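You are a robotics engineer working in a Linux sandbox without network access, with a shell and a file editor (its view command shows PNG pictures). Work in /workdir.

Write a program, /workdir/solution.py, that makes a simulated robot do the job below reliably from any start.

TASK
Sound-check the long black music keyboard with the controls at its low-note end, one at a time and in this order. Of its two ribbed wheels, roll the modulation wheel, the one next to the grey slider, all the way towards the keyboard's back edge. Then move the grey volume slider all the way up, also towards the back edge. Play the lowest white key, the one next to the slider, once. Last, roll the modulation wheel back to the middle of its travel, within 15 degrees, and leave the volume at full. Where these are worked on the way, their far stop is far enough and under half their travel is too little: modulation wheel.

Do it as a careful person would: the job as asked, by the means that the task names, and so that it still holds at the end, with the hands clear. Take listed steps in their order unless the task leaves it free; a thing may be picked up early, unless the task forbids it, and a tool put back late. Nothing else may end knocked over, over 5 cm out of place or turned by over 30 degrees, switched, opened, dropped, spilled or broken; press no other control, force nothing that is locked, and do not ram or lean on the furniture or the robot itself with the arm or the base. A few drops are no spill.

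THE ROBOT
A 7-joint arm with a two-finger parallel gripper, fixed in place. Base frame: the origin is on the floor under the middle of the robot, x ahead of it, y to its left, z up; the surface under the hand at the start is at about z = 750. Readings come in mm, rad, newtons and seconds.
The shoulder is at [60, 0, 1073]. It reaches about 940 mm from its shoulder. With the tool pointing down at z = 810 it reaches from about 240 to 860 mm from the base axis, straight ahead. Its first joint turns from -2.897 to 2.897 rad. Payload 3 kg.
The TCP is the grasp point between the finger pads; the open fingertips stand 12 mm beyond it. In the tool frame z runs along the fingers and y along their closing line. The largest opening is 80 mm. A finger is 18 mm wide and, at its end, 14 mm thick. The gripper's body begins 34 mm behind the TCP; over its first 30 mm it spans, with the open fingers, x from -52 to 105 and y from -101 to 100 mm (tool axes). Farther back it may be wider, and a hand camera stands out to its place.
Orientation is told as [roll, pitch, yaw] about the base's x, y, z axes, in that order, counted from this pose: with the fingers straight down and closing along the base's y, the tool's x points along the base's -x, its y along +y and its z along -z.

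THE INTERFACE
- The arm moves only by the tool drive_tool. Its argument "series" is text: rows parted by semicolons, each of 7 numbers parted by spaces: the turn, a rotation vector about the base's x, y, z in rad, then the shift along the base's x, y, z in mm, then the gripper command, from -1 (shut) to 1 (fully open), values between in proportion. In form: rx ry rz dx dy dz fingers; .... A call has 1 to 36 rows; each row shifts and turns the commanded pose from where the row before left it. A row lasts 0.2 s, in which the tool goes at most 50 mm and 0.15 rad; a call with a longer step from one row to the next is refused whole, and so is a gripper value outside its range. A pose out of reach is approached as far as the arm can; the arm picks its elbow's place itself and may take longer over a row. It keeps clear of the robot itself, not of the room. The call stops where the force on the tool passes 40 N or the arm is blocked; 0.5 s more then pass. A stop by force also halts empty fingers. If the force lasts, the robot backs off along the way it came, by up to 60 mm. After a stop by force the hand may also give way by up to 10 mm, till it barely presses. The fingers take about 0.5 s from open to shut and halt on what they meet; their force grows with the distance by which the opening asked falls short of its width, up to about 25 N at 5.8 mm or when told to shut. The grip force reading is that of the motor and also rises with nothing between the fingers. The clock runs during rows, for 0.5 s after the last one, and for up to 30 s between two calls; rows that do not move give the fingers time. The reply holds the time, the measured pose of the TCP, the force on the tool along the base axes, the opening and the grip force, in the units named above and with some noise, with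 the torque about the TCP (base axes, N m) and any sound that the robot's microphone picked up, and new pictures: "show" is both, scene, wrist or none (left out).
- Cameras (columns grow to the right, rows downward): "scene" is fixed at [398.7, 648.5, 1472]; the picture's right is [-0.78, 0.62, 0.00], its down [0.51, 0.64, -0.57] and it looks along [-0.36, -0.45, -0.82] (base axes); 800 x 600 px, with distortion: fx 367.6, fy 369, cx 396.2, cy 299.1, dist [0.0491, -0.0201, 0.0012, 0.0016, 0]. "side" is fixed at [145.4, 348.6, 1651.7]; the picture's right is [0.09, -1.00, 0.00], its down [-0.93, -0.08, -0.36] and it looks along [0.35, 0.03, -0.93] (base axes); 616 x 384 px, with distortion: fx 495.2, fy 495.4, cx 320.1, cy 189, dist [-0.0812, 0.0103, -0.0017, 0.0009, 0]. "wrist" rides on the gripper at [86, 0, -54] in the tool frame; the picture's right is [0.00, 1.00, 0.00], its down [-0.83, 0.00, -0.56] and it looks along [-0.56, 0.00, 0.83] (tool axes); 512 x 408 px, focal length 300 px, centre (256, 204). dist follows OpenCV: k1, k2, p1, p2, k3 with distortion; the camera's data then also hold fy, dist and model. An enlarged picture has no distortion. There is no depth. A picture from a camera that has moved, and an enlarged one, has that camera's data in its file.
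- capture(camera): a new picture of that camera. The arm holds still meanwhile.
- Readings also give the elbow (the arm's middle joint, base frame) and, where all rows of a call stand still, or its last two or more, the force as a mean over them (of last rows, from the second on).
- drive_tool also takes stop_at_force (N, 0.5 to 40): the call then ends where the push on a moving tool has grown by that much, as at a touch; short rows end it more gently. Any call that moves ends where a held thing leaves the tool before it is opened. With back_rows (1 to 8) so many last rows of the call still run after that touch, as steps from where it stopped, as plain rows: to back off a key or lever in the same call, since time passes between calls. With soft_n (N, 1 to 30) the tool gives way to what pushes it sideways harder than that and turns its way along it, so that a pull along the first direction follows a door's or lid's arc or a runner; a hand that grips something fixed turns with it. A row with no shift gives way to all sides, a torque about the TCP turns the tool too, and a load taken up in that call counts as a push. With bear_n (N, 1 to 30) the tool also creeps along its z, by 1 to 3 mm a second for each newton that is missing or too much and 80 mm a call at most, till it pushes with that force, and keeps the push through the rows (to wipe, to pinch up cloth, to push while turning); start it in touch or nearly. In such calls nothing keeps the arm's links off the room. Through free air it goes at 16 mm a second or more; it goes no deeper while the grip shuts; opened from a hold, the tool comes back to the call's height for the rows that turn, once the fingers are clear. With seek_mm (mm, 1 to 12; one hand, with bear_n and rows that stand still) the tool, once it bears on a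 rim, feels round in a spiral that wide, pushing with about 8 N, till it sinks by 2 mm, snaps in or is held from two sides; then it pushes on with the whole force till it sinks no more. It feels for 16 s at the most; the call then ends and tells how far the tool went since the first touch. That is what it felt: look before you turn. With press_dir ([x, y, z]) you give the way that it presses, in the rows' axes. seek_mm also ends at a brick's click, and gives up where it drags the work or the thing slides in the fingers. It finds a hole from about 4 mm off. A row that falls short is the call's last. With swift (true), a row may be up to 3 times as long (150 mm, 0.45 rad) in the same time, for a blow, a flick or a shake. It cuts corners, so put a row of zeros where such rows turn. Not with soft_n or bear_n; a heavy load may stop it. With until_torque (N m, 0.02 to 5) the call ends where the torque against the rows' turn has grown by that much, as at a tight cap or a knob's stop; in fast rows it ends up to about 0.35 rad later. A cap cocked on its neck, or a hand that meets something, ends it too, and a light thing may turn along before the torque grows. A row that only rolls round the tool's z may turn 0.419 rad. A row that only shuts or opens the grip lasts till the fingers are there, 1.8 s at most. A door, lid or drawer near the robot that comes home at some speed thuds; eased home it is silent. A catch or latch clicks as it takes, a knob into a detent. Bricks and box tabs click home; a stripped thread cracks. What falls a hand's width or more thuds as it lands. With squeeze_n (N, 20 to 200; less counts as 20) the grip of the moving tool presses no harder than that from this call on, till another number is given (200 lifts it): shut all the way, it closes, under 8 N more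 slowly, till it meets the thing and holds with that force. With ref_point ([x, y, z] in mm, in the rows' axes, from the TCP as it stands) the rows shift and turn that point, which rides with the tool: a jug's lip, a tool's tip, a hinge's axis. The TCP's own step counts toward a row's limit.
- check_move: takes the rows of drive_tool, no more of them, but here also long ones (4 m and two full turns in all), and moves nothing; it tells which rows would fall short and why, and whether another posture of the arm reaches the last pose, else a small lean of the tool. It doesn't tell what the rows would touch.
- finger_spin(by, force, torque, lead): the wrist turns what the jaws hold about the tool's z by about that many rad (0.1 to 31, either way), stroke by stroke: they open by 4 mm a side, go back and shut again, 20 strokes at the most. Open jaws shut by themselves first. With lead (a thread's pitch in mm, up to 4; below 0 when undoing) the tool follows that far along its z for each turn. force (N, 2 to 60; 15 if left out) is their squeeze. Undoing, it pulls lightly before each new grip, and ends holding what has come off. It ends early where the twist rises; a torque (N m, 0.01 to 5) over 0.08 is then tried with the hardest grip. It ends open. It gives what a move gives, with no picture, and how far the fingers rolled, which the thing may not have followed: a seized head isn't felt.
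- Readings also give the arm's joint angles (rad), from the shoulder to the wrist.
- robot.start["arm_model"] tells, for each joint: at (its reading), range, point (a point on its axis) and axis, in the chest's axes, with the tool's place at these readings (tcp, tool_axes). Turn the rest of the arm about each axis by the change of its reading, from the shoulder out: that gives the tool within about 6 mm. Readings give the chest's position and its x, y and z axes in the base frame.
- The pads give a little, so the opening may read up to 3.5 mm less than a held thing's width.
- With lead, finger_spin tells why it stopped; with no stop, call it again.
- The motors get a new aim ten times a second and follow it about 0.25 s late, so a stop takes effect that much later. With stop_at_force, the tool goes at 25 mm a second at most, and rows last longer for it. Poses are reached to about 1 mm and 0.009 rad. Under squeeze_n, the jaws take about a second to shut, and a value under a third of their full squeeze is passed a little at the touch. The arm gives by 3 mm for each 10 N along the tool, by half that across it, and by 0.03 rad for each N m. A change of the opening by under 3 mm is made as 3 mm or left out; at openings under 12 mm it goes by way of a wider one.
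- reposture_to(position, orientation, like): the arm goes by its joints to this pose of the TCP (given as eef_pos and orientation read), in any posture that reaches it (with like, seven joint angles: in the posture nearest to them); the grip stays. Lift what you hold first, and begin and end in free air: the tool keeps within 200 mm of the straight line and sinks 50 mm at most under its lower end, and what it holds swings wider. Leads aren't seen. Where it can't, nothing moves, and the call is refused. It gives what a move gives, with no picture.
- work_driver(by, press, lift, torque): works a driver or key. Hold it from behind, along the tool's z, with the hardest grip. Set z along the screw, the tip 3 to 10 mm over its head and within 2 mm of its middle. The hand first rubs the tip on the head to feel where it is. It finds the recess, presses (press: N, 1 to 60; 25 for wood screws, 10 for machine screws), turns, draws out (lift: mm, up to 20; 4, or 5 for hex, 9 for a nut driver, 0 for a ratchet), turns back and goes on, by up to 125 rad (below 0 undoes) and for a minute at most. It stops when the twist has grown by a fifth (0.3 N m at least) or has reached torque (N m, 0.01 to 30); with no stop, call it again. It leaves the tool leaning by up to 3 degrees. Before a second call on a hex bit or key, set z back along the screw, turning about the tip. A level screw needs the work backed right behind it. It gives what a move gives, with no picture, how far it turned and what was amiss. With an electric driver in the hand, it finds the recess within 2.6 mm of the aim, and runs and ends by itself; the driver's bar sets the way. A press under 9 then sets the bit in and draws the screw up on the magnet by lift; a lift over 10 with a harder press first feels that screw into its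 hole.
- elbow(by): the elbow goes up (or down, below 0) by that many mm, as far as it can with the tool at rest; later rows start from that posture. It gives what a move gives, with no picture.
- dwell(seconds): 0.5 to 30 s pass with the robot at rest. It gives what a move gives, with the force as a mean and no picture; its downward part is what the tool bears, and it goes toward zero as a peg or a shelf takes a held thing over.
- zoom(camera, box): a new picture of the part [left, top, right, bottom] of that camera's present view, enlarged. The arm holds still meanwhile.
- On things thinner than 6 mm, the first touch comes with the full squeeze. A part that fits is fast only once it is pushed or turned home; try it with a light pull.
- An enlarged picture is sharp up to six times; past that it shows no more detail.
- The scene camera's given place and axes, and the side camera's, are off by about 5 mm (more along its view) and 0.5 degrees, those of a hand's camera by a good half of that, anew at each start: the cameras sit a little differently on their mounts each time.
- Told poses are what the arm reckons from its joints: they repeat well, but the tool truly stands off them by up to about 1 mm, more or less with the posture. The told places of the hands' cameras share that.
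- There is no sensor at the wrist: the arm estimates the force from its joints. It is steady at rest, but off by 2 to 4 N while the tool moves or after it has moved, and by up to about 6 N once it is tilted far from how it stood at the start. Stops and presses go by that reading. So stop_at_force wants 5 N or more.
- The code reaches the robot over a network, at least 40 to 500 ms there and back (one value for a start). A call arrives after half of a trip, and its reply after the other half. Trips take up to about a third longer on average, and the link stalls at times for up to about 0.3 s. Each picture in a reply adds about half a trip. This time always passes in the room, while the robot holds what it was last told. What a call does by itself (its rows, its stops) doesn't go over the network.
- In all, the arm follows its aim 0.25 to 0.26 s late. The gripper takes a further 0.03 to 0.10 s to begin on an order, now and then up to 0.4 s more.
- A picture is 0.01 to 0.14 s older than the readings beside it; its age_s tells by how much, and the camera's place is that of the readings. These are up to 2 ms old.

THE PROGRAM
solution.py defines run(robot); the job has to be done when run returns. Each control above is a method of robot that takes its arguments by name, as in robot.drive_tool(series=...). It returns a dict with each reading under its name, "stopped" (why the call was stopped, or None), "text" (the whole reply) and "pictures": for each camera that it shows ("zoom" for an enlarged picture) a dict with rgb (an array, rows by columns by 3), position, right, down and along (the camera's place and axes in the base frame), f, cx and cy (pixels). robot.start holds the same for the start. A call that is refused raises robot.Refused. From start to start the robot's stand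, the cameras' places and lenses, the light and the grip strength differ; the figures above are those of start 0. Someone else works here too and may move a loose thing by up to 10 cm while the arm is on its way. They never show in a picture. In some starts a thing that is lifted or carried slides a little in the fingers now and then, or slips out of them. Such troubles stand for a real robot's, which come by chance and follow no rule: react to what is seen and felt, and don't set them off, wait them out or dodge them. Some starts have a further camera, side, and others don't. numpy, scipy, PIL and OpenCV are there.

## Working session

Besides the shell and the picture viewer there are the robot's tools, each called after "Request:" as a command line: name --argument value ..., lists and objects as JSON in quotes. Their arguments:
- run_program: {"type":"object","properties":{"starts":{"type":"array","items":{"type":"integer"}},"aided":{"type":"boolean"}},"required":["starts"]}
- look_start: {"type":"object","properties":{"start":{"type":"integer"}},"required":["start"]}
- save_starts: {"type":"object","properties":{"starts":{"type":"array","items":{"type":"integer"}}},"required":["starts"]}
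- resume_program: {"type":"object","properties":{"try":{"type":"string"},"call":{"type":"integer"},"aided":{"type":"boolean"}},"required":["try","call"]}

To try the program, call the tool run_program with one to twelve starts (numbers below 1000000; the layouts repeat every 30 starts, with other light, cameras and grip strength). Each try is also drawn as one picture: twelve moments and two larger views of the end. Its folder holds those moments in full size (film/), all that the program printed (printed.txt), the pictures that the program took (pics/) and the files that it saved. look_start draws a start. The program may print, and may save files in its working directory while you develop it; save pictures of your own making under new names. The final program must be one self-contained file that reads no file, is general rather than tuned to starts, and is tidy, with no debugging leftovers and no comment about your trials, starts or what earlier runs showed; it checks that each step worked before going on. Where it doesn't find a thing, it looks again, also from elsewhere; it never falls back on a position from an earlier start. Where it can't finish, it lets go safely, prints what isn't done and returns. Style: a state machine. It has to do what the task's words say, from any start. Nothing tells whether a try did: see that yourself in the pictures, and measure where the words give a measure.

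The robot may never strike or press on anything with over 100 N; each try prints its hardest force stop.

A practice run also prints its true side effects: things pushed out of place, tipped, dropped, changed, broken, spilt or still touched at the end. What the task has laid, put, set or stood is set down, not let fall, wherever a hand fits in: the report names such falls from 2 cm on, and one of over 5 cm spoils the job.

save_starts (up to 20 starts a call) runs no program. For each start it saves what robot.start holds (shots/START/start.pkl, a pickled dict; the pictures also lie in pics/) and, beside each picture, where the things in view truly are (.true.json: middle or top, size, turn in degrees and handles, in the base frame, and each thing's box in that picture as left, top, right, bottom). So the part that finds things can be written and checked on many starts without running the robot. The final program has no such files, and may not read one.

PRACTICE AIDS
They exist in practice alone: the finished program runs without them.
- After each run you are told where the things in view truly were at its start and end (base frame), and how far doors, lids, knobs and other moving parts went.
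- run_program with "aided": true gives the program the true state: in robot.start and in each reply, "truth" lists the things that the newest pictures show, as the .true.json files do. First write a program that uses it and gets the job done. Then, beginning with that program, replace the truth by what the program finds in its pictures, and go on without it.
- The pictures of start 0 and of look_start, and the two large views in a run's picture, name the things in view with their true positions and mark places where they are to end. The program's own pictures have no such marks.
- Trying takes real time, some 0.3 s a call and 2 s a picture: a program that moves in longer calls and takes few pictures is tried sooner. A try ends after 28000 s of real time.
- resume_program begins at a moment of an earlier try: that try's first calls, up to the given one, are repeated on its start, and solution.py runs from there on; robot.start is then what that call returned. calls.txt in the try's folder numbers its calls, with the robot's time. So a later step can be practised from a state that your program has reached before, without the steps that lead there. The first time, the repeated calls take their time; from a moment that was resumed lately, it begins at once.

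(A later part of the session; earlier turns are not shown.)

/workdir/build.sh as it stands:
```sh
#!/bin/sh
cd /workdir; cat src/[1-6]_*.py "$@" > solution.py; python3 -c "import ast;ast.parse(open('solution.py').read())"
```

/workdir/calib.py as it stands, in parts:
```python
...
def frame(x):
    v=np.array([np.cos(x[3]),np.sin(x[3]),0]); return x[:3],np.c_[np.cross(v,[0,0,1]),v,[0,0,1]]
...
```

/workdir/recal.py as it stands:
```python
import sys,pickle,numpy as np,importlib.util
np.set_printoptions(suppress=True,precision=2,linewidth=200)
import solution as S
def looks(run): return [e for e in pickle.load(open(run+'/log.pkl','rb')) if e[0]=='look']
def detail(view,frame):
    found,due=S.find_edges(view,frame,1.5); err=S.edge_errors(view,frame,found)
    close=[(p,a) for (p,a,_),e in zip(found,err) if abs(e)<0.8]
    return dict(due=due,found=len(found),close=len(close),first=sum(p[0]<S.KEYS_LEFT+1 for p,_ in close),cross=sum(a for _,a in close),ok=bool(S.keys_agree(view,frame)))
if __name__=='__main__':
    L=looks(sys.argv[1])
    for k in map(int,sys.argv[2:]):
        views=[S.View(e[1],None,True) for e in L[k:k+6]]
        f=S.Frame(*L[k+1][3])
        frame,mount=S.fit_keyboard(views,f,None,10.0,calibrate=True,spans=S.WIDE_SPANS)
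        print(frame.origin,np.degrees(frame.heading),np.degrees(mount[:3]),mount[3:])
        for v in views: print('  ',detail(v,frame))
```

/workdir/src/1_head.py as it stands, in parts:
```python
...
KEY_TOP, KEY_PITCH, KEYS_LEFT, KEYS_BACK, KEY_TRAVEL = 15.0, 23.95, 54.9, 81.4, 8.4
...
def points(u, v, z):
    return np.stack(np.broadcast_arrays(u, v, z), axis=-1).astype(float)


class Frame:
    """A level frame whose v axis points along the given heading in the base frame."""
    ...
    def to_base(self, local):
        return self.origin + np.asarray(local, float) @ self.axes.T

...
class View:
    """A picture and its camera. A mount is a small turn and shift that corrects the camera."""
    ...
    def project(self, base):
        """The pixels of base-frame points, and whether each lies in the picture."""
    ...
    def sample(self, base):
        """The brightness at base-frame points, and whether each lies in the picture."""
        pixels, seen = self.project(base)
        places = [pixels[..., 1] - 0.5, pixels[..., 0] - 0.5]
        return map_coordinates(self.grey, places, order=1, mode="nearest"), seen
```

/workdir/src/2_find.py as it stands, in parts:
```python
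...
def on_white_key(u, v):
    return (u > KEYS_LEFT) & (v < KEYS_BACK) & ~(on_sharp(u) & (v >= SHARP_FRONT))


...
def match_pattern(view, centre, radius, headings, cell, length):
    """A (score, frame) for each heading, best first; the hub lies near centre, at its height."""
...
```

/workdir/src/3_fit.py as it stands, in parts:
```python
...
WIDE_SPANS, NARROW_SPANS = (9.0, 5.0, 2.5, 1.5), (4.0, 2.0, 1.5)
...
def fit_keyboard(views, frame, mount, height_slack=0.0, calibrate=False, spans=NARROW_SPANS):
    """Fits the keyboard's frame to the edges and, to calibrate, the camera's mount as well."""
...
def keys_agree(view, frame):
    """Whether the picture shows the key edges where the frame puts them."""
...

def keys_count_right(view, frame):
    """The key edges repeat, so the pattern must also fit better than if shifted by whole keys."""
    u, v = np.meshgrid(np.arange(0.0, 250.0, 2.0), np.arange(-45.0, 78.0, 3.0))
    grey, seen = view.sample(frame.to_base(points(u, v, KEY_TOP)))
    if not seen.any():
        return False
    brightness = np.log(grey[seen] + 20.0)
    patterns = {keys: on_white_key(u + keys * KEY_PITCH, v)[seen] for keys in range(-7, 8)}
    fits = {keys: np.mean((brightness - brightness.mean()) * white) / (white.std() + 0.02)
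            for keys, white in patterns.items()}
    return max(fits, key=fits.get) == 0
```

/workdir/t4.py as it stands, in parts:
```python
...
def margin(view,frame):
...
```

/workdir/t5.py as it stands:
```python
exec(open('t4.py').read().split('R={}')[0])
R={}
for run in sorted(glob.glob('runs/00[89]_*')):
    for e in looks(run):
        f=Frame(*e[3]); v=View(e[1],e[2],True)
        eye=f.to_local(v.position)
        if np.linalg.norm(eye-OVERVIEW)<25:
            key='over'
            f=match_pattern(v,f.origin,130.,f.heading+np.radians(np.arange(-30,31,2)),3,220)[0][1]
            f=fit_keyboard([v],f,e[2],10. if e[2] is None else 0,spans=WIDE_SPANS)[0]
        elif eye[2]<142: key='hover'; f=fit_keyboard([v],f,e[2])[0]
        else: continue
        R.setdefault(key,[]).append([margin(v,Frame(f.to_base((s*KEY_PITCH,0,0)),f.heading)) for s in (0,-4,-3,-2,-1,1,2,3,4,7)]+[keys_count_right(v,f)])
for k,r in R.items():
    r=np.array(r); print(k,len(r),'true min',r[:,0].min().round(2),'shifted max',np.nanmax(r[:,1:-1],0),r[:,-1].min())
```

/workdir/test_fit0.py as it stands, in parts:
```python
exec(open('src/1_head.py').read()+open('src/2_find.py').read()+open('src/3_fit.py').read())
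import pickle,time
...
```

Request:
run_program --starts '[31,99]' --aided true

```text
start 31: the program ran to its end; ended at 290 s after 103 calls; force stops 0; side effects: none; picture: runs/014_start31/film.png
truly, at the start (base frame, mm): modulation wheel middle [531.0, 396.0, 790.0], turned to -0.0 degrees (shut 0.0, open 80.0); volume slider middle [553.0, 374.0, 813.0], slid to 22.0 (shut 0.0, open 44.0); first octave c key middle [583.0, 358.0, 799.0], turned to -0.0 degrees (shut 0.0, open 3.0); pitch wheel middle [509.0, 417.0, 790.0], turned to -0.0 degrees (shut -40.0, open 40.0); octave down button middle [551.0, 461.0, 807.0], slid to -0.0 (shut 0.0, open 2.0); octave up button middle [572.0, 440.0, 807.0], slid to -0.0 (shut 0.0, open 2.0); midi keyboard power switch middle [595.0, 418.0, 808.0], turned to 10.0 degrees (shut -10.0, open 10.0); first octave d key middle [603.0, 341.0, 799.0], turned to -0.0 degrees (shut 0.0, open 3.0); first octave c sharp key middle [614.0, 373.0, 804.0], turned to -0.0 degrees (shut 0.0, open 3.0); microphone receiver middle [423.0, 522.0, 754.0], turned 40.0 degrees; first octave e key middle [621.0, 322.0, 799.0], turned to -0.0 degrees (shut 0.0, open 3.0); first octave d sharp key middle [635.0, 353.0, 804.0], turned to -0.0 degrees (shut 0.0, open 3.0); first octave f key middle [634.0, 307.0, 799.0], turned to -0.0 degrees (shut 0.0, open 3.0); first octave f sharp key middle [665.0, 324.0, 804.0], turned to -0.0 degrees (shut 0.0, open 3.0); first octave g key middle [654.0, 291.0, 799.0], turned to -0.0 degrees (shut 0.0, open 3.0); usb stick middle [346.0, 580.0, 754.0], turned 25.0 degrees
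truly, at the end (base frame, mm): modulation wheel middle [531.0, 397.0, 790.0], turned to 41.2 degrees (shut 0.0, open 80.0); volume slider middle [568.0, 389.0, 813.0], slid to 44.0 (shut 0.0, open 44.0); first octave c key middle [583.0, 358.0, 799.0], turned to -0.0 degrees (shut 0.0, open 3.0); first octave c sharp key middle [614.0, 373.0, 804.0], turned to -0.0 degrees (shut 0.0, open 3.0); midi keyboard power switch middle [595.0, 418.0, 808.0], turned to 10.0 degrees (shut -10.0, open 10.0); first octave d key middle [603.0, 341.0, 799.0], turned to -0.0 degrees (shut 0.0, open 3.0); first octave d sharp key middle [635.0, 353.0, 804.0], turned to -0.0 degrees (shut 0.0, open 3.0); octave up button middle [572.0, 440.0, 807.0], slid to -0.0 (shut 0.0, open 2.0); first octave e key middle [621.0, 322.0, 799.0], turned to -0.0 degrees (shut 0.0, open 3.0); octave down button middle [551.0, 461.0, 807.0], slid to -0.0 (shut 0.0, open 2.0); first octave f key middle [634.0, 307.0, 799.0], turned to -0.0 degrees (shut 0.0, open 3.0); first octave f sharp key middle [665.0, 324.0, 804.0], turned to -0.0 degrees (shut 0.0, open 3.0); pitch wheel middle [509.0, 417.0, 790.0], turned to -0.0 degrees (shut -40.0, open 40.0); first octave g key middle [654.0, 291.0, 799.0], turned to -0.0 degrees (shut 0.0, open 3.0); first octave g sharp key middle [685.0, 305.0, 804.0], turned to -0.0 degrees (shut 0.0, open 3.0); first octave a key middle [672.0, 273.0, 799.0], turned to -0.0 degrees (shut 0.0, open 3.0)
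truly, parts that move: modulation wheel turns from 0 (shut) to 80 (open) degrees: -0 at the start, -0 to 80 on the way, 41.2 at the end; volume slider slides from 0 (shut) to 44 (open) mm: 22 at the start, 22 to 44 on the way, 44 at the end; first octave c key turns from 0 (shut) to 3 (open) degrees: -0 at the start, -0 to 3.4 on the way, -0 at the end; pitch wheel turns from -40 (shut) to 40 (open) degrees: -0 at the start, -0 to -0 on the way, -0 at the end; octave down button slides from 0 (shut) to 2 (open) mm: -0 at the start, -0 to -0 on the way, -0 at the end; octave up button slides from 0 (shut) to 2 (open) mm: -0 at the start, -0 to -0 on the way, -0 at the end; midi keyboard power switch turns from -10 (shut) to 10 (open) degrees: 10 at the start, 10 to 10 on the way, 10 at the end; first octave d key turns from 0 (shut) to 3 (open) degrees: -0 at the start, -0 to -0 on the way, -0 at the end
CALIBRATE: the views of the keyboard disagree
ROLL_TO_STOP: the keyboard is not where it was
RAISE_VOLUME: the keyboard is not where it was
PLAY_KEY: the keyboard is not where it was
ROLL_TO_MIDDLE: the keyboard is not where it was
Sound check done; the wheel is +3 degrees off its middle.
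0.67 | 0.66 | cal [656.  279.6 791.6] 46.05 mount None | 0.80 | cal [531.8 396.7 790.4] 46.30 mount [ 0.3  0.8 -0.3] | 0.81 | read -37.5 -0.8 | 0.81 | 0.69 | 0.80 | read -37.5 -0.8 | 0.80 | hover [-0.   0.2] | felt -0.0 | felt -0.4 | 0.81 | read 40.5 -0.8 | 0.81 | 0.83 | 0.81 | read 40.5 -1.0 | 0.80 | hover [-0.4 -0.2] | felt -0.2 | 0.81 | read 41.5 21.6 | 0.81 | 0.79 | 0.81 | read 40.5 21.4 | 0.82 | hover [0.4 0.2] | key clicks 1 | 0.82 | read 41.0 21.6 | 0.81 | 0.87 | 0.81 | read 40.5 21.4 | 0.81 | hover [0.2 0.4] | felt +0.2 | 0.82 | read 3.0 21.4 | 0.81

start 99: the program ran to its end; ended at 275 s after 95 calls; force stops 0; side effects: none; picture: runs/014_start99/film.png
truly, at the start (base frame, mm): modulation wheel middle [460.0, 467.0, 790.0], turned to -0.0 degrees (shut 0.0, open 80.0); volume slider middle [482.0, 444.0, 813.0], slid to 22.0 (shut 0.0, open 44.0); first octave c key middle [513.0, 428.0, 799.0], turned to -0.0 degrees (shut 0.0, open 3.0); usb stick middle [275.0, 651.0, 754.0], turned 25.0 degrees; usb dock middle [226.0, 764.0, 764.0], turned -45.0 degrees; usb stick middle [295.0, 691.0, 754.0], turned 33.0 degrees; card reader middle [131.0, 838.0, 763.0], turned -45.0 degrees; microphone receiver middle [353.0, 593.0, 754.0], turned 40.0 degrees; reader cord middle [212.0, 824.0, 754.0]; usb stick middle [341.0, 688.0, 754.0], turned 55.0 degrees; memory card middle [46.0, 882.0, 751.0], turned -35.0 degrees
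truly, at the end (base frame, mm): modulation wheel middle [460.0, 467.0, 790.0], turned to 38.6 degrees (shut 0.0, open 80.0); volume slider middle [498.0, 460.0, 813.0], slid to 44.0 (shut 0.0, open 44.0); first octave c key middle [513.0, 428.0, 799.0], turned to -0.0 degrees (shut 0.0, open 3.0); first octave c sharp key middle [544.0, 444.0, 804.0], turned to -0.0 degrees (shut 0.0, open 3.0); midi keyboard power switch middle [525.0, 488.0, 808.0], turned to 10.0 degrees (shut -10.0, open 10.0); first octave d key middle [532.0, 411.0, 799.0], turned to -0.0 degrees (shut 0.0, open 3.0); first octave d sharp key middle [564.0, 424.0, 804.0], turned to -0.0 degrees (shut 0.0, open 3.0); octave up button middle [502.0, 511.0, 807.0], slid to -0.0 (shut 0.0, open 2.0); first octave e key middle [550.0, 392.0, 799.0], turned to -0.0 degrees (shut 0.0, open 3.0); octave down button middle [480.0, 531.0, 807.0], slid to -0.0 (shut 0.0, open 2.0); first octave f key middle [563.0, 378.0, 799.0], turned to -0.0 degrees (shut 0.0, open 3.0); first octave f sharp key middle [595.0, 395.0, 804.0], turned to -0.0 degrees (shut 0.0, open 3.0); pitch wheel middle [438.0, 488.0, 790.0], turned to -0.0 degrees (shut -40.0, open 40.0); first octave g key middle [583.0, 361.0, 799.0], turned to -0.0 degrees (shut 0.0, open 3.0); first octave g sharp key middle [615.0, 376.0, 804.0], turned to -0.0 degrees (shut 0.0, open 3.0); first octave a key middle [601.0, 343.0, 799.0], turned to -0.0 degrees (shut 0.0, open 3.0)
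truly, parts that move: modulation wheel turns from 0 (shut) to 80 (open) degrees: -0 at the start, -0 to 80 on the way, 38.6 at the end; volume slider slides from 0 (shut) to 44 (open) mm: 22 at the start, 22 to 44 on the way, 44 at the end; first octave c key turns from 0 (shut) to 3 (open) degrees: -0 at the start, -0 to 3.4 on the way, -0 at the end; first octave a sharp key turns from 0 (shut) to 3 (open) degrees: -0 at the start, -0 to -0 on the way, -0 at the end; first octave b key turns from 0 (shut) to 3 (open) degrees: -0 at the start, -0 to -0 on the way, -0 at the end; second octave c key turns from 0 (shut) to 3 (open) degrees: -0 at the start, -0 to -0 on the way, -0 at the end; second octave c sharp key turns from 0 (shut) to 3 (open) degrees: -0 at the start, -0 to -0 on the way, -0 at the end; first octave a key turns from 0 (shut) to 3 (open) degrees: -0 at the start, -0 to -0 on the way, -0 at the end
ROLL_TO_STOP: the keyboard is not where it was
RAISE_VOLUME: the keyboard is not where it was
PLAY_KEY: the keyboard is not where it was
ROLL_TO_MIDDLE: the keyboard is not where it was
Sound check done; the wheel is -2 degrees off its middle.
0.67 | cal [580.3 350.1 790.3] 46.09 mount None | 0.80 | cal [461.3 466.5 790.2] 45.79 mount [-0.3  2.1  1.3] | 0.81 | read -39.0 -1.6 | 0.82 | 0.70 | 0.81 | read -38.5 -1.4 | 0.81 | hover [0.3 0.1] | felt +0.2 | felt +1.6 | 0.81 | read 38.5 -1.6 | 0.81 | 0.83 | 0.81 | read 39.0 -1.6 | 0.81 | hover [-0.1  0.7] | felt +0.3 | 0.81 | read 39.5 21.0 | 0.81 | 0.78 | 0.81 | read 38.5 20.6 | 0.81 | hover [-0.7  0.2] | key clicks 1 | 0.81 | read 38.5 20.6 | 0.81 | 0.87 | 0.81 | read 39.0 20.8 | 0.81 | hover [-0.4  0.2] | felt -0.1 | 0.81 | read -1.5 20.4 | 0.81
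```

```bash
cd /workdir && ./build.sh && cat > t6.py <<'EOF'
exec(open('t4.py').read().split('R={}')[0])
ims=[]
for run,ks in (('runs/014_start31',(0,6)),('runs/014_start99',(0,)),('runs/009_start20',(0,))):
  L=looks(run)
  for k in ks:
    e=L[k]; f=Frame(*e[3]); v=View(e[1],e[2],True)
    sc,f=match_pattern(v,f.origin,130.,f.heading+np.radians(np.arange(-30,31,2)),3,220)[0]
    f=fit_keyboard([v],f,e[2],10.,spans=WIDE_SPANS)[0]
    print(run,k,sc,f.origin,margin(v,f),keys_agree(v,f))
    im=e[1]['rgb'][...,::-1].copy()
    px=v.project(f.to_base(points(np.array([0,250,250,0]),np.array([-45,-45,78,78]),15)))[0]
    cv2.polylines(im,[px.astype(np.int32)],True,(0,0,255),1); ims.append(im)
cv2.imwrite('v/oct.png',np.vstack([np.hstack(ims[:2]),np.hstack(ims[2:])]))
EOF
python3 t6.py
```

```text
runs/014_start31 0 0.6735648512840271 [655.69 279.73 792.07] 0.023876178118973468 True
runs/014_start31 6 0.6593657732009888 [655.97 279.61 791.64] -0.00354187785004878 True
runs/014_start99 0 0.6703099012374878 [580.3  350.07 790.27] -0.006725049909339864 True
runs/009_start20 0 0.7896997928619385 [495.32 430.55 790.55] 0.2846846976870204 True
```

View /workdir/v/oct.png

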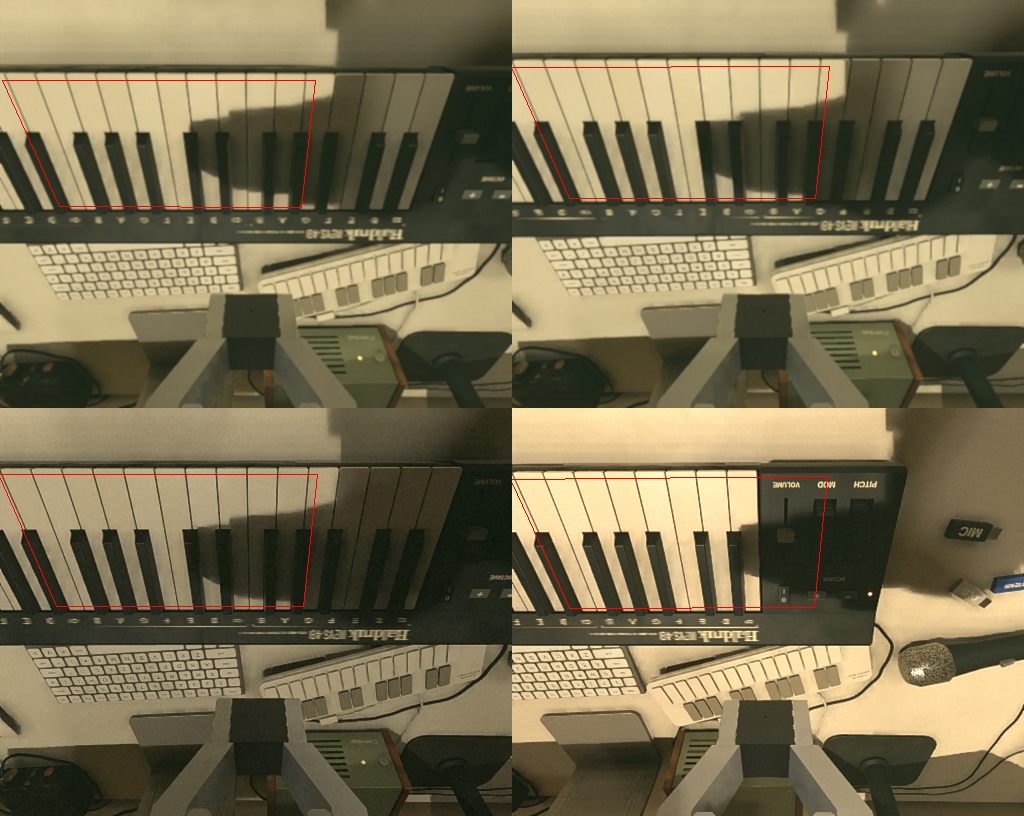

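```bash
cd /workdir && python3 - <<'EOF'
G='src/3_fit.py'
s=open(G).read()
s=s[:s.index('def keys_count_right')]+'''def keys_count_right(view, frame):
    """The key edges repeat, so the pattern must fit clearly worse if shifted by whole keys."""
    def likeness(keys):
        white = on_white_key(u + keys * KEY_PITCH, v)[seen]
        spreads = (white.std() + 0.02) * (brightness.std() + 0.001)
        return np.mean((brightness - brightness.mean()) * white) / spreads

    u, v = np.meshgrid(np.arange(0.0, 250.0, 2.0), np.arange(-45.0, 78.0, 3.0))
    grey, seen = view.sample(frame.to_base(points(u, v, KEY_TOP)))
    brightness = np.log(grey[seen] + 20.0)
    return seen.any() and all(likeness(0) > likeness(keys) + 0.12 for keys in range(-7, 8) if keys)


'''
open(G,'w').write(s)
EOF
./build.sh; python3 t5.py 2>/dev/null; ./build.sh src/dev_log.py
```

```text
over 91 true min 0.28 shifted max [-0.47 -0.45 -0.47 -0.37 -0.4  -0.6  -0.45 -0.48 -0.43] 1.0
hover 31 true min 0.27 shifted max [-0.37 -0.33 -0.43 -0.28 -0.35 -0.4  -0.36 -0.55 -0.49] 1.0
```

Request:
run_program --starts '[3,6,7,10,11,12,13,14,29,48217]'

```text
start 3: the program ran to its end; ended at 159 s after 57 calls; force stops 0; side effects: none; picture: runs/015_start3/film.png
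truly, at the start (base frame, mm): modulation wheel middle [460.0, 467.0, 790.0], turned to -0.0 degrees (shut 0.0, open 80.0); volume slider middle [482.0, 444.0, 813.0], slid to 22.0 (shut 0.0, open 44.0); first octave c key middle [513.0, 428.0, 799.0], turned to -0.0 degrees (shut 0.0, open 3.0); usb stick middle [275.0, 651.0, 754.0], turned 25.0 degrees; microphone receiver middle [353.0, 593.0, 754.0], turned 40.0 degrees; usb stick middle [295.0, 691.0, 754.0], turned 33.0 degrees; usb dock middle [226.0, 764.0, 764.0], turned -45.0 degrees; pitch wheel middle [438.0, 488.0, 790.0], turned to -0.0 degrees (shut -40.0, open 40.0); usb stick middle [341.0, 688.0, 754.0], turned 55.0 degrees
truly, at the end (base frame, mm): modulation wheel middle [460.0, 467.0, 790.0], turned to 36.7 degrees (shut 0.0, open 80.0); volume slider middle [498.0, 460.0, 813.0], slid to 44.0 (shut 0.0, open 44.0); first octave c key middle [513.0, 428.0, 799.0], turned to -0.0 degrees (shut 0.0, open 3.0); first octave c sharp key middle [544.0, 444.0, 804.0], turned to -0.0 degrees (shut 0.0, open 3.0); midi keyboard power switch middle [525.0, 488.0, 808.0], turned to 10.0 degrees (shut -10.0, open 10.0); first octave d key middle [532.0, 411.0, 799.0], turned to -0.0 degrees (shut 0.0, open 3.0); first octave d sharp key middle [564.0, 424.0, 804.0], turned to -0.0 degrees (shut 0.0, open 3.0); octave up button middle [502.0, 511.0, 807.0], slid to -0.0 (shut 0.0, open 2.0); first octave e key middle [550.0, 392.0, 799.0], turned to -0.0 degrees (shut 0.0, open 3.0); octave down button middle [480.0, 531.0, 807.0], slid to -0.0 (shut 0.0, open 2.0); first octave f key middle [563.0, 378.0, 799.0], turned to -0.0 degrees (shut 0.0, open 3.0); first octave f sharp key middle [595.0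, 395.0, 804.0], turned to -0.0 degrees (shut 0.0, open 3.0); pitch wheel middle [438.0, 488.0, 790.0], turned to -0.0 degrees (shut -40.0, open 40.0); first octave g key middle [583.0, 361.0, 799.0], turned to -0.0 degrees (shut 0.0, open 3.0); first octave g sharp key middle [615.0, 376.0, 804.0], turned to -0.0 degrees (shut 0.0, open 3.0); first octave a key middle [601.0, 343.0, 799.0], turned to -0.0 degrees (shut 0.0, open 3.0)
truly, parts that move: modulation wheel turns from 0 (shut) to 80 (open) degrees: -0 at the start, -0 to 79.8 on the way, 36.7 at the end; volume slider slides from 0 (shut) to 44 (open) mm: 22 at the start, 22 to 44 on the way, 44 at the end; first octave c key turns from 0 (shut) to 3 (open) degrees: -0 at the start, -0 to 3.4 on the way, -0 at the end; pitch wheel turns from -40 (shut) to 40 (open) degrees: -0 at the start, -0 to -0 on the way, -0 at the end; midi keyboard power switch turns from -10 (shut) to 10 (open) degrees: 10 at the start, 10 to 10 on the way, 10 at the end; first octave c sharp key turns from 0 (shut) to 3 (open) degrees: -0 at the start, -0 to -0 on the way, -0 at the end; first octave d key turns from 0 (shut) to 3 (open) degrees: -0 at the start, -0 to -0 on the way, -0 at the end; octave up button slides from 0 (shut) to 2 (open) mm: -0 at the start, -0 to -0 on the way, -0 at the end
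Sound check done; the wheel is -0 degrees off its middle.
cal [459.3 465.7 789.2] 46.23 mount [1.  0.4 6.7] | read -36.5 -0.4 | hover [-0.2  0.4] | felt +0.6 | felt +2.5 | read 41.5 -0.4 | hover [-0.1  0. ] | felt +1.5 | read 41.0 21.8 | hover [-0.3  0.3] | key clicks 1 | read 41.5 21.8 | hover [0.1 0.6] | felt +0.3 | read -0.5 22.0

start 6: the program ran to its end; ended at 171 s after 57 calls; force stops 0; side effects: none; picture: runs/015_start6/film.png
truly, at the start (base frame, mm): modulation wheel middle [460.0, 467.0, 790.0], turned to -0.0 degrees (shut 0.0, open 80.0); volume slider middle [482.0, 444.0, 813.0], slid to 22.0 (shut 0.0, open 44.0); first octave c key middle [513.0, 428.0, 799.0], turned to -0.0 degrees (shut 0.0, open 3.0); pitch wheel middle [438.0, 488.0, 790.0], turned to -0.0 degrees (shut -40.0, open 40.0); octave down button middle [480.0, 531.0, 807.0], slid to -0.0 (shut 0.0, open 2.0); first octave d key middle [532.0, 411.0, 799.0], turned to -0.0 degrees (shut 0.0, open 3.0); octave up button middle [502.0, 511.0, 807.0], slid to -0.0 (shut 0.0, open 2.0); midi keyboard power switch middle [525.0, 488.0, 808.0], turned to 10.0 degrees (shut -10.0, open 10.0); first octave e key middle [550.0, 392.0, 799.0], turned to -0.0 degrees (shut 0.0, open 3.0); first octave c sharp key middle [544.0, 444.0, 804.0], turned to -0.0 degrees (shut 0.0, open 3.0); microphone receiver middle [353.0, 593.0, 754.0], turned 40.0 degrees; first octave f key middle [563.0, 378.0, 799.0], turned to -0.0 degrees (shut 0.0, open 3.0); first octave d sharp key middle [564.0, 424.0, 804.0], turned to -0.0 degrees (shut 0.0, open 3.0); first octave g key middle [583.0, 361.0, 799.0], turned to -0.0 degrees (shut 0.0, open 3.0); usb stick middle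 [275.0, 651.0, 754.0], turned 25.0 degrees; first octave f sharp key middle [595.0, 395.0, 804.0], turned to -0.0 degrees (shut 0.0, open 3.0)
truly, at the end (base frame, mm): modulation wheel middle [460.0, 467.0, 790.0], turned to 36.2 degrees (shut 0.0, open 80.0); volume slider middle [498.0, 460.0, 813.0], slid to 44.0 (shut 0.0, open 44.0); first octave c key middle [513.0, 428.0, 799.0], turned to -0.0 degrees (shut 0.0, open 3.0); first octave c sharp key middle [544.0, 444.0, 804.0], turned to -0.0 degrees (shut 0.0, open 3.0); midi keyboard power switch middle [525.0, 488.0, 808.0], turned to 10.0 degrees (shut -10.0, open 10.0); first octave d key middle [532.0, 411.0, 799.0], turned to -0.0 degrees (shut 0.0, open 3.0); first octave d sharp key middle [564.0, 424.0, 804.0], turned to -0.0 degrees (shut 0.0, open 3.0); octave up button middle [502.0, 511.0, 807.0], slid to -0.0 (shut 0.0, open 2.0); first octave e key middle [550.0, 392.0, 799.0], turned to -0.0 degrees (shut 0.0, open 3.0); octave down button middle [480.0, 531.0, 807.0], slid to -0.0 (shut 0.0, open 2.0); first octave f key middle [563.0, 378.0, 799.0], turned to -0.0 degrees (shut 0.0, open 3.0); first octave f sharp key middle [595.0, 395.0, 804.0], turned to -0.0 degrees (shut 0.0, open 3.0); pitch wheel middle [438.0, 488.0, 790.0], turned to -0.0 degrees (shut -40.0, open 40.0); first octave g key middle [583.0, 361.0, 799.0], turned to -0.0 degrees (shut 0.0, open 3.0); first octave g sharp key middle [615.0, 376.0, 804.0], turned to -0.0 degrees (shut 0.0, open 3.0); first octave a key middle [601.0, 343.0, 799.0], turned to -0.0 degrees (shut 0.0, open 3.0)
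truly, parts that move: modulation wheel turns from 0 (shut) to 80 (open) degrees: -0 at the start, -0 to 80 on the way, 36.2 at the end; volume slider slides from 0 (shut) to 44 (open) mm: 22 at the start, 22 to 44 on the way, 44 at the end; first octave c key turns from 0 (shut) to 3 (open) degrees: -0 at the start, -0 to 3.4 on the way, -0 at the end; pitch wheel turns from -40 (shut) to 40 (open) degrees: -0 at the start, -0 to -0 on the way, -0 at the end; octave down button slides from 0 (shut) to 2 (open) mm: -0 at the start, -0 to -0 on the way, -0 at the end; first octave d key turns from 0 (shut) to 3 (open) degrees: -0 at the start, -0 to -0 on the way, -0 at the end; octave up button slides from 0 (shut) to 2 (open) mm: -0 at the start, -0 to -0 on the way, -0 at the end; midi keyboard power switch turns from -10 (shut) to 10 (open) degrees: 10 at the start, 10 to 10 on the way, 10 at the end
Sound check done; the wheel is -2 degrees off its middle.
cal [458.8 466.3 789.5] 46.22 mount [-0.5 -1.8 -6.7] | read -38.0 -1.0 | hover [-0.2  0.1] | felt +0.8 | felt +2.9 | read 39.0 -0.8 | hover [-0.3  0.1] | felt +1.7 | read 39.0 21.8 | hover [0.1 0.3] | key clicks 1 | read 37.5 21.2 | hover [-0.5  0.5] | felt +0.1 | read -2.0 21.6

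start 7: the program ran to its end; ended at 158 s after 58 calls; force stops 0; side effects: none; picture: runs/015_start7/film.png
truly, at the start (base frame, mm): modulation wheel middle [531.0, 396.0, 790.0], turned to -0.0 degrees (shut 0.0, open 80.0); volume slider middle [553.0, 374.0, 813.0], slid to 22.0 (shut 0.0, open 44.0); first octave c key middle [583.0, 358.0, 799.0], turned to -0.0 degrees (shut 0.0, open 3.0); first octave f key middle [634.0, 307.0, 799.0], turned to -0.0 degrees (shut 0.0, open 3.0); first octave e key middle [621.0, 322.0, 799.0], turned to -0.0 degrees (shut 0.0, open 3.0); first octave d key middle [603.0, 341.0, 799.0], turned to -0.0 degrees (shut 0.0, open 3.0); first octave g key middle [654.0, 291.0, 799.0], turned to -0.0 degrees (shut 0.0, open 3.0); first octave a key middle [672.0, 273.0, 799.0], turned to -0.0 degrees (shut 0.0, open 3.0); first octave b key middle [690.0, 254.0, 799.0], turned to -0.0 degrees (shut 0.0, open 3.0); second octave c key middle [705.0, 242.0, 799.0], turned to -0.0 degrees (shut 0.0, open 3.0); pitch wheel middle [509.0, 417.0, 790.0], turned to -0.0 degrees (shut -40.0, open 40.0); first octave d sharp key middle [635.0, 353.0, 804.0], turned to -0.0 degrees (shut 0.0, open 3.0); first octave c sharp key middle [614.0, 373.0, 804.0], turned to -0.0 degrees (shut 0.0, open 3.0); first octave f sharp key middle [665.0, 324.0, 804.0], turned to -0.0 degrees (shut 0.0, open 3.0); first octave g sharp key middle [685.0, 305.0, 804.0], turned to -0.0 degrees (shut 0.0, open 3.0); second octave d key middle [724.0, 224.0, 799.0], turned to -0.0 degrees (shut 0.0, open 3.0)
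truly, at the end (base frame, mm): modulation wheel middle [531.0, 397.0, 790.0], turned to 37.8 degrees (shut 0.0, open 80.0); volume slider middle [568.0, 389.0, 813.0], slid to 44.0 (shut 0.0, open 44.0); first octave c key middle [583.0, 358.0, 799.0], turned to -0.0 degrees (shut 0.0, open 3.0); first octave c sharp key middle [614.0, 373.0, 804.0], turned to -0.0 degrees (shut 0.0, open 3.0); midi keyboard power switch middle [595.0, 418.0, 808.0], turned to 10.0 degrees (shut -10.0, open 10.0); first octave d key middle [603.0, 341.0, 799.0], turned to -0.0 degrees (shut 0.0, open 3.0); first octave d sharp key middle [635.0, 353.0, 804.0], turned to -0.0 degrees (shut 0.0, open 3.0); octave up button middle [572.0, 440.0, 807.0], slid to -0.0 (shut 0.0, open 2.0); first octave e key middle [621.0, 322.0, 799.0], turned to -0.0 degrees (shut 0.0, open 3.0); first octave f key middle [634.0, 307.0, 799.0], turned to -0.0 degrees (shut 0.0, open 3.0); octave down button middle [551.0, 461.0, 807.0], slid to -0.0 (shut 0.0, open 2.0); first octave f sharp key middle [665.0, 324.0, 804.0], turned to -0.0 degrees (shut 0.0, open 3.0); pitch wheel middle [509.0, 417.0, 790.0], turned to -0.0 degrees (shut -40.0, open 40.0); first octave g key middle [654.0, 291.0, 799.0], turned to -0.0 degrees (shut 0.0, open 3.0); first octave g sharp key middle [685.0, 305.0, 804.0], turned to -0.0 degrees (shut 0.0, open 3.0); first octave a key middle [672.0, 273.0, 799.0], turned to -0.0 degrees (shut 0.0, open 3.0)
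truly, parts that move: modulation wheel turns from 0 (shut) to 80 (open) degrees: -0 at the start, -0 to 80 on the way, 37.8 at the end; volume slider slides from 0 (shut) to 44 (open) mm: 22 at the start, 22 to 44 on the way, 44 at the end; first octave c key turns from 0 (shut) to 3 (open) degrees: -0 at the start, -0 to 3.4 on the way, -0 at the end; first octave f key turns from 0 (shut) to 3 (open) degrees: -0 at the start, -0 to -0 on the way, -0 at the end; first octave e key turns from 0 (shut) to 3 (open) degrees: -0 at the start, -0 to -0 on the way, -0 at the end; first octave d key turns from 0 (shut) to 3 (open) degrees: -0 at the start, -0 to -0 on the way, -0 at the end; first octave g key turns from 0 (shut) to 3 (open) degrees: -0 at the start, -0 to -0 on the way, -0 at the end; first octave a key turns from 0 (shut) to 3 (open) degrees: -0 at the start, -0 to -0 on the way, -0 at the end
Sound check done; the wheel is -0 degrees off its middle.
cal [529.2 395.7 789. ] 46.50 mount [ 1.1 -4.5 -5. ] | read -35.5 0.2 | hover [-0.3 -0.1] | felt -0.0 | felt +2.3 | read 44.0 0.4 | hover [-0.2  0.4] | felt +1.5 | read 42.0 22.2 | hover [-0.   0.3] | key clicks 1 | read 42.0 22.2 | hover [-0.1  0.4] | felt +0.3 | read -0.5 21.6

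start 10: the program ran to its end; ended at 166 s after 56 calls; force stops 0; side effects: none; picture: runs/015_start10/film.png
truly, at the start (base frame, mm): modulation wheel middle [530.0, 397.0, 790.0], turned to -0.0 degrees (shut 0.0, open 80.0); volume slider middle [553.0, 374.0, 813.0], slid to 22.0 (shut 0.0, open 44.0); first octave c key middle [583.0, 358.0, 799.0], turned to -0.0 degrees (shut 0.0, open 3.0); usb stick middle [346.0, 581.0, 754.0], turned 25.0 degrees; microphone receiver middle [423.0, 523.0, 754.0], turned 40.0 degrees; usb stick middle [365.0, 620.0, 754.0], turned 33.0 degrees; usb dock middle [297.0, 693.0, 764.0], turned -45.0 degrees; pitch wheel middle [509.0, 418.0, 790.0], turned to -0.0 degrees (shut -40.0, open 40.0); usb stick middle [412.0, 617.0, 754.0], turned 55.0 degrees; usb stick middle [457.0, 597.0, 754.0], turned 17.0 degrees; octave down button middle [551.0, 461.0, 807.0], slid to -0.0 (shut 0.0, open 2.0); octave up button middle [572.0, 440.0, 807.0], slid to -0.0 (shut 0.0, open 2.0); reader cord middle [282.0, 754.0, 754.0]; card reader middle [201.0, 767.0, 763.0], turned -45.0 degrees; microphone switch middle [471.0, 690.0, 787.0], turned to -10.0 degrees (shut -10.0, open 10.0); midi keyboard power switch middle [595.0, 418.0, 808.0], turned to 10.0 degrees (shut -10.0, open 10.0)
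truly, at the end (base frame, mm): modulation wheel middle [531.0, 397.0, 790.0], turned to 39.6 degrees (shut 0.0, open 80.0); volume slider middle [568.0, 390.0, 813.0], slid to 44.0 (shut 0.0, open 44.0); first octave c key middle [583.0, 358.0, 799.0], turned to -0.0 degrees (shut 0.0, open 3.0); first octave c sharp key middle [614.0, 373.0, 804.0], turned to -0.0 degrees (shut 0.0, open 3.0); midi keyboard power switch middle [595.0, 418.0, 808.0], turned to 10.0 degrees (shut -10.0, open 10.0); first octave d key middle [603.0, 341.0, 799.0], turned to -0.0 degrees (shut 0.0, open 3.0); first octave d sharp key middle [635.0, 353.0, 804.0], turned to -0.0 degrees (shut 0.0, open 3.0); octave up button middle [572.0, 440.0, 807.0], slid to -0.0 (shut 0.0, open 2.0); first octave e key middle [621.0, 322.0, 799.0], turned to -0.0 degrees (shut 0.0, open 3.0); octave down button middle [551.0, 461.0, 807.0], slid to -0.0 (shut 0.0, open 2.0); first octave f key middle [634.0, 307.0, 799.0], turned to -0.0 degrees (shut 0.0, open 3.0); first octave f sharp key middle [665.0, 324.0, 804.0], turned to -0.0 degrees (shut 0.0, open 3.0); pitch wheel middle [509.0, 418.0, 790.0], turned to -0.0 degrees (shut -40.0, open 40.0); first octave g key middle [653.0, 291.0, 799.0], turned to -0.0 degrees (shut 0.0, open 3.0); first octave g sharp key middle [685.0, 305.0, 804.0], turned to -0.0 degrees (shut 0.0, open 3.0); first octave a key middle [672.0, 273.0, 799.0], turned to -0.0 degrees (shut 0.0, open 3.0)
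truly, parts that move: modulation wheel turns from 0 (shut) to 80 (open) degrees: -0 at the start, -0 to 80 on the way, 39.6 at the end; volume slider slides from 0 (shut) to 44 (open) mm: 22 at the start, 22 to 44 on the way, 44 at the end; first octave c key turns from 0 (shut) to 3 (open) degrees: -0 at the start, -0 to 3.4 on the way, -0 at the end; pitch wheel turns from -40 (shut) to 40 (open) degrees: -0 at the start, -0 to -0 on the way, -0 at the end; octave down button slides from 0 (shut) to 2 (open) mm: -0 at the start, -0 to -0 on the way, -0 at the end; octave up button slides from 0 (shut) to 2 (open) mm: -0 at the start, -0 to -0 on the way, -0 at the end; microphone switch turns from -10 (shut) to 10 (open) degrees: -10 at the start, -10 to -10 on the way, -10 at the end; midi keyboard power switch turns from -10 (shut) to 10 (open) degrees: 10 at the start, 10 to 10 on the way, 10 at the end
Sound check done; the wheel is -1 degrees off its middle.
cal [532.  395.9 790.4] 45.95 mount [ 1.5 -0.1 -3.3] | read -39.5 -1.6 | hover [ 0.5 -0.6] | felt +0.1 | felt +0.8 | read 38.5 -1.6 | hover [-0.2 -0.1] | felt +0.4 | read 38.5 20.6 | hover [-0.3  0.2] | key clicks 1 | read 37.5 20.2 | hover [-0.7 -0.4] | felt -0.2 | read -1.0 20.4

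start 11: the program ran to its end; ended at 162 s after 56 calls; force stops 0; side effects: none; picture: runs/015_start11/film.png
truly, at the start (base frame, mm): modulation wheel middle [495.0, 432.0, 790.0], turned to -0.0 degrees (shut 0.0, open 80.0); volume slider middle [518.0, 409.0, 813.0], slid to 22.0 (shut 0.0, open 44.0); first octave c key middle [548.0, 393.0, 799.0], turned to -0.0 degrees (shut 0.0, open 3.0); pitch wheel middle [474.0, 453.0, 790.0], turned to -0.0 degrees (shut -40.0, open 40.0); octave down button middle [515.0, 496.0, 807.0], slid to -0.0 (shut 0.0, open 2.0); octave up button middle [537.0, 475.0, 807.0], slid to -0.0 (shut 0.0, open 2.0); first octave d key middle [568.0, 376.0, 799.0], turned to -0.0 degrees (shut 0.0, open 3.0); midi keyboard power switch middle [560.0, 453.0, 808.0], turned to 10.0 degrees (shut -10.0, open 10.0); first octave c sharp key middle [579.0, 408.0, 804.0], turned to -0.0 degrees (shut 0.0, open 3.0); first octave e key middle [586.0, 357.0, 799.0], turned to -0.0 degrees (shut 0.0, open 3.0); first octave d sharp key middle [600.0, 388.0, 804.0], turned to -0.0 degrees (shut 0.0, open 3.0); first octave f key middle [599.0, 342.0, 799.0], turned to -0.0 degrees (shut 0.0, open 3.0); microphone receiver middle [388.0, 558.0, 754.0], turned 40.0 degrees; first octave g key middle [618.0, 326.0, 799.0], turned to -0.0 degrees (shut 0.0, open 3.0); first octave f sharp key middle [630.0, 359.0, 804.0], turned to -0.0 degrees (shut 0.0, open 3.0); first octave a key middle [637.0, 308.0, 799.0], turned to -0.0 degrees (shut 0.0, open 3.0)
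truly, at the end (base frame, mm): modulation wheel middle [495.0, 432.0, 790.0], turned to 40.0 degrees (shut 0.0, open 80.0); volume slider middle [533.0, 425.0, 813.0], slid to 44.0 (shut 0.0, open 44.0); first octave c key middle [548.0, 393.0, 799.0], turned to -0.0 degrees (shut 0.0, open 3.0); first octave c sharp key middle [579.0, 408.0, 804.0], turned to -0.0 degrees (shut 0.0, open 3.0); midi keyboard power switch middle [560.0, 453.0, 808.0], turned to 10.0 degrees (shut -10.0, open 10.0); first octave d key middle [568.0, 376.0, 799.0], turned to -0.0 degrees (shut 0.0, open 3.0); first octave d sharp key middle [600.0, 388.0, 804.0], turned to -0.0 degrees (shut 0.0, open 3.0); octave up button middle [537.0, 475.0, 807.0], slid to -0.0 (shut 0.0, open 2.0); first octave e key middle [586.0, 357.0, 799.0], turned to -0.0 degrees (shut 0.0, open 3.0); first octave f key middle [599.0, 342.0, 799.0], turned to -0.0 degrees (shut 0.0, open 3.0); octave down button middle [515.0, 496.0, 807.0], slid to -0.0 (shut 0.0, open 2.0); first octave f sharp key middle [630.0, 359.0, 804.0], turned to -0.0 degrees (shut 0.0, open 3.0); pitch wheel middle [474.0, 453.0, 790.0], turned to -0.0 degrees (shut -40.0, open 40.0); first octave g key middle [618.0, 326.0, 799.0], turned to -0.0 degrees (shut 0.0, open 3.0); first octave g sharp key middle [650.0, 340.0, 804.0], turned to -0.0 degrees (shut 0.0, open 3.0); first octave a key middle [637.0, 308.0, 799.0], turned to -0.0 degrees (shut 0.0, open 3.0)
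truly, parts that move: modulation wheel turns from 0 (shut) to 80 (open) degrees: -0 at the start, -0 to 80 on the way, 40 at the end; volume slider slides from 0 (shut) to 44 (open) mm: 22 at the start, 22 to 44 on the way, 44 at the end; first octave c key turns from 0 (shut) to 3 (open) degrees: -0 at the start, -0 to 3.4 on the way, -0 at the end; pitch wheel turns from -40 (shut) to 40 (open) degrees: -0 at the start, -0 to -0 on the way, -0 at the end; octave down button slides from 0 (shut) to 2 (open) mm: -0 at the start, -0 to -0 on the way, -0 at the end; octave up button slides from 0 (shut) to 2 (open) mm: -0 at the start, -0 to -0 on the way, -0 at the end; first octave d key turns from 0 (shut) to 3 (open) degrees: -0 at the start, -0 to -0 on the way, -0 at the end; midi keyboard power switch turns from -10 (shut) to 10 (open) degrees: 10 at the start, 10 to 10 on the way, 10 at the end
Sound check done; the wheel is +3 degrees off its middle.
cal [496.8 431.  789.5] 46.24 mount [-0.6 -0.9  3.4] | read -36.5 -0.4 | hover [-0.2 -0.2] | felt +1.1 | felt +0.9 | read 41.5 -0.4 | hover [0.2 0.9] | felt -0.0 | read 42.5 22.2 | hover [0. 0.] | key clicks 1 | read 41.0 21.6 | hover [-0.2  0.7] | felt +0.2 | read 3.0 22.2

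start 12: the program ran to its end; ended at 183 s after 56 calls; force stops 0; side effects: none; picture: runs/015_start12/film.png
truly, at the start (base frame, mm): modulation wheel middle [460.0, 467.0, 790.0], turned to -0.0 degrees (shut 0.0, open 80.0); volume slider middle [482.0, 444.0, 813.0], slid to 22.0 (shut 0.0, open 44.0); first octave c key middle [513.0, 428.0, 799.0], turned to -0.0 degrees (shut 0.0, open 3.0); first octave b key middle [619.0, 325.0, 799.0], turned to -0.0 degrees (shut 0.0, open 3.0); first octave a key middle [601.0, 343.0, 799.0], turned to -0.0 degrees (shut 0.0, open 3.0); second octave c key middle [634.0, 312.0, 799.0], turned to -0.0 degrees (shut 0.0, open 3.0); first octave g key middle [583.0, 361.0, 799.0], turned to -0.0 degrees (shut 0.0, open 3.0); second octave d key middle [654.0, 295.0, 799.0], turned to -0.0 degrees (shut 0.0, open 3.0); first octave f key middle [563.0, 378.0, 799.0], turned to -0.0 degrees (shut 0.0, open 3.0); second octave e key middle [672.0, 276.0, 799.0], turned to -0.0 degrees (shut 0.0, open 3.0); first octave e key middle [550.0, 392.0, 799.0], turned to -0.0 degrees (shut 0.0, open 3.0); first octave a sharp key middle [634.0, 357.0, 804.0], turned to -0.0 degrees (shut 0.0, open 3.0); second octave f key middle [685.0, 262.0, 799.0], turned to -0.0 degrees (shut 0.0, open 3.0); first octave g sharp key middle [615.0, 376.0, 804.0], turned to -0.0 degrees (shut 0.0, open 3.0); second octave c sharp key middle [665.0, 328.0, 804.0], turned to -0.0 degrees (shut 0.0, open 3.0); first octave f sharp key middle [595.0, 395.0, 804.0], turned to -0.0 degrees (shut 0.0, open 3.0)
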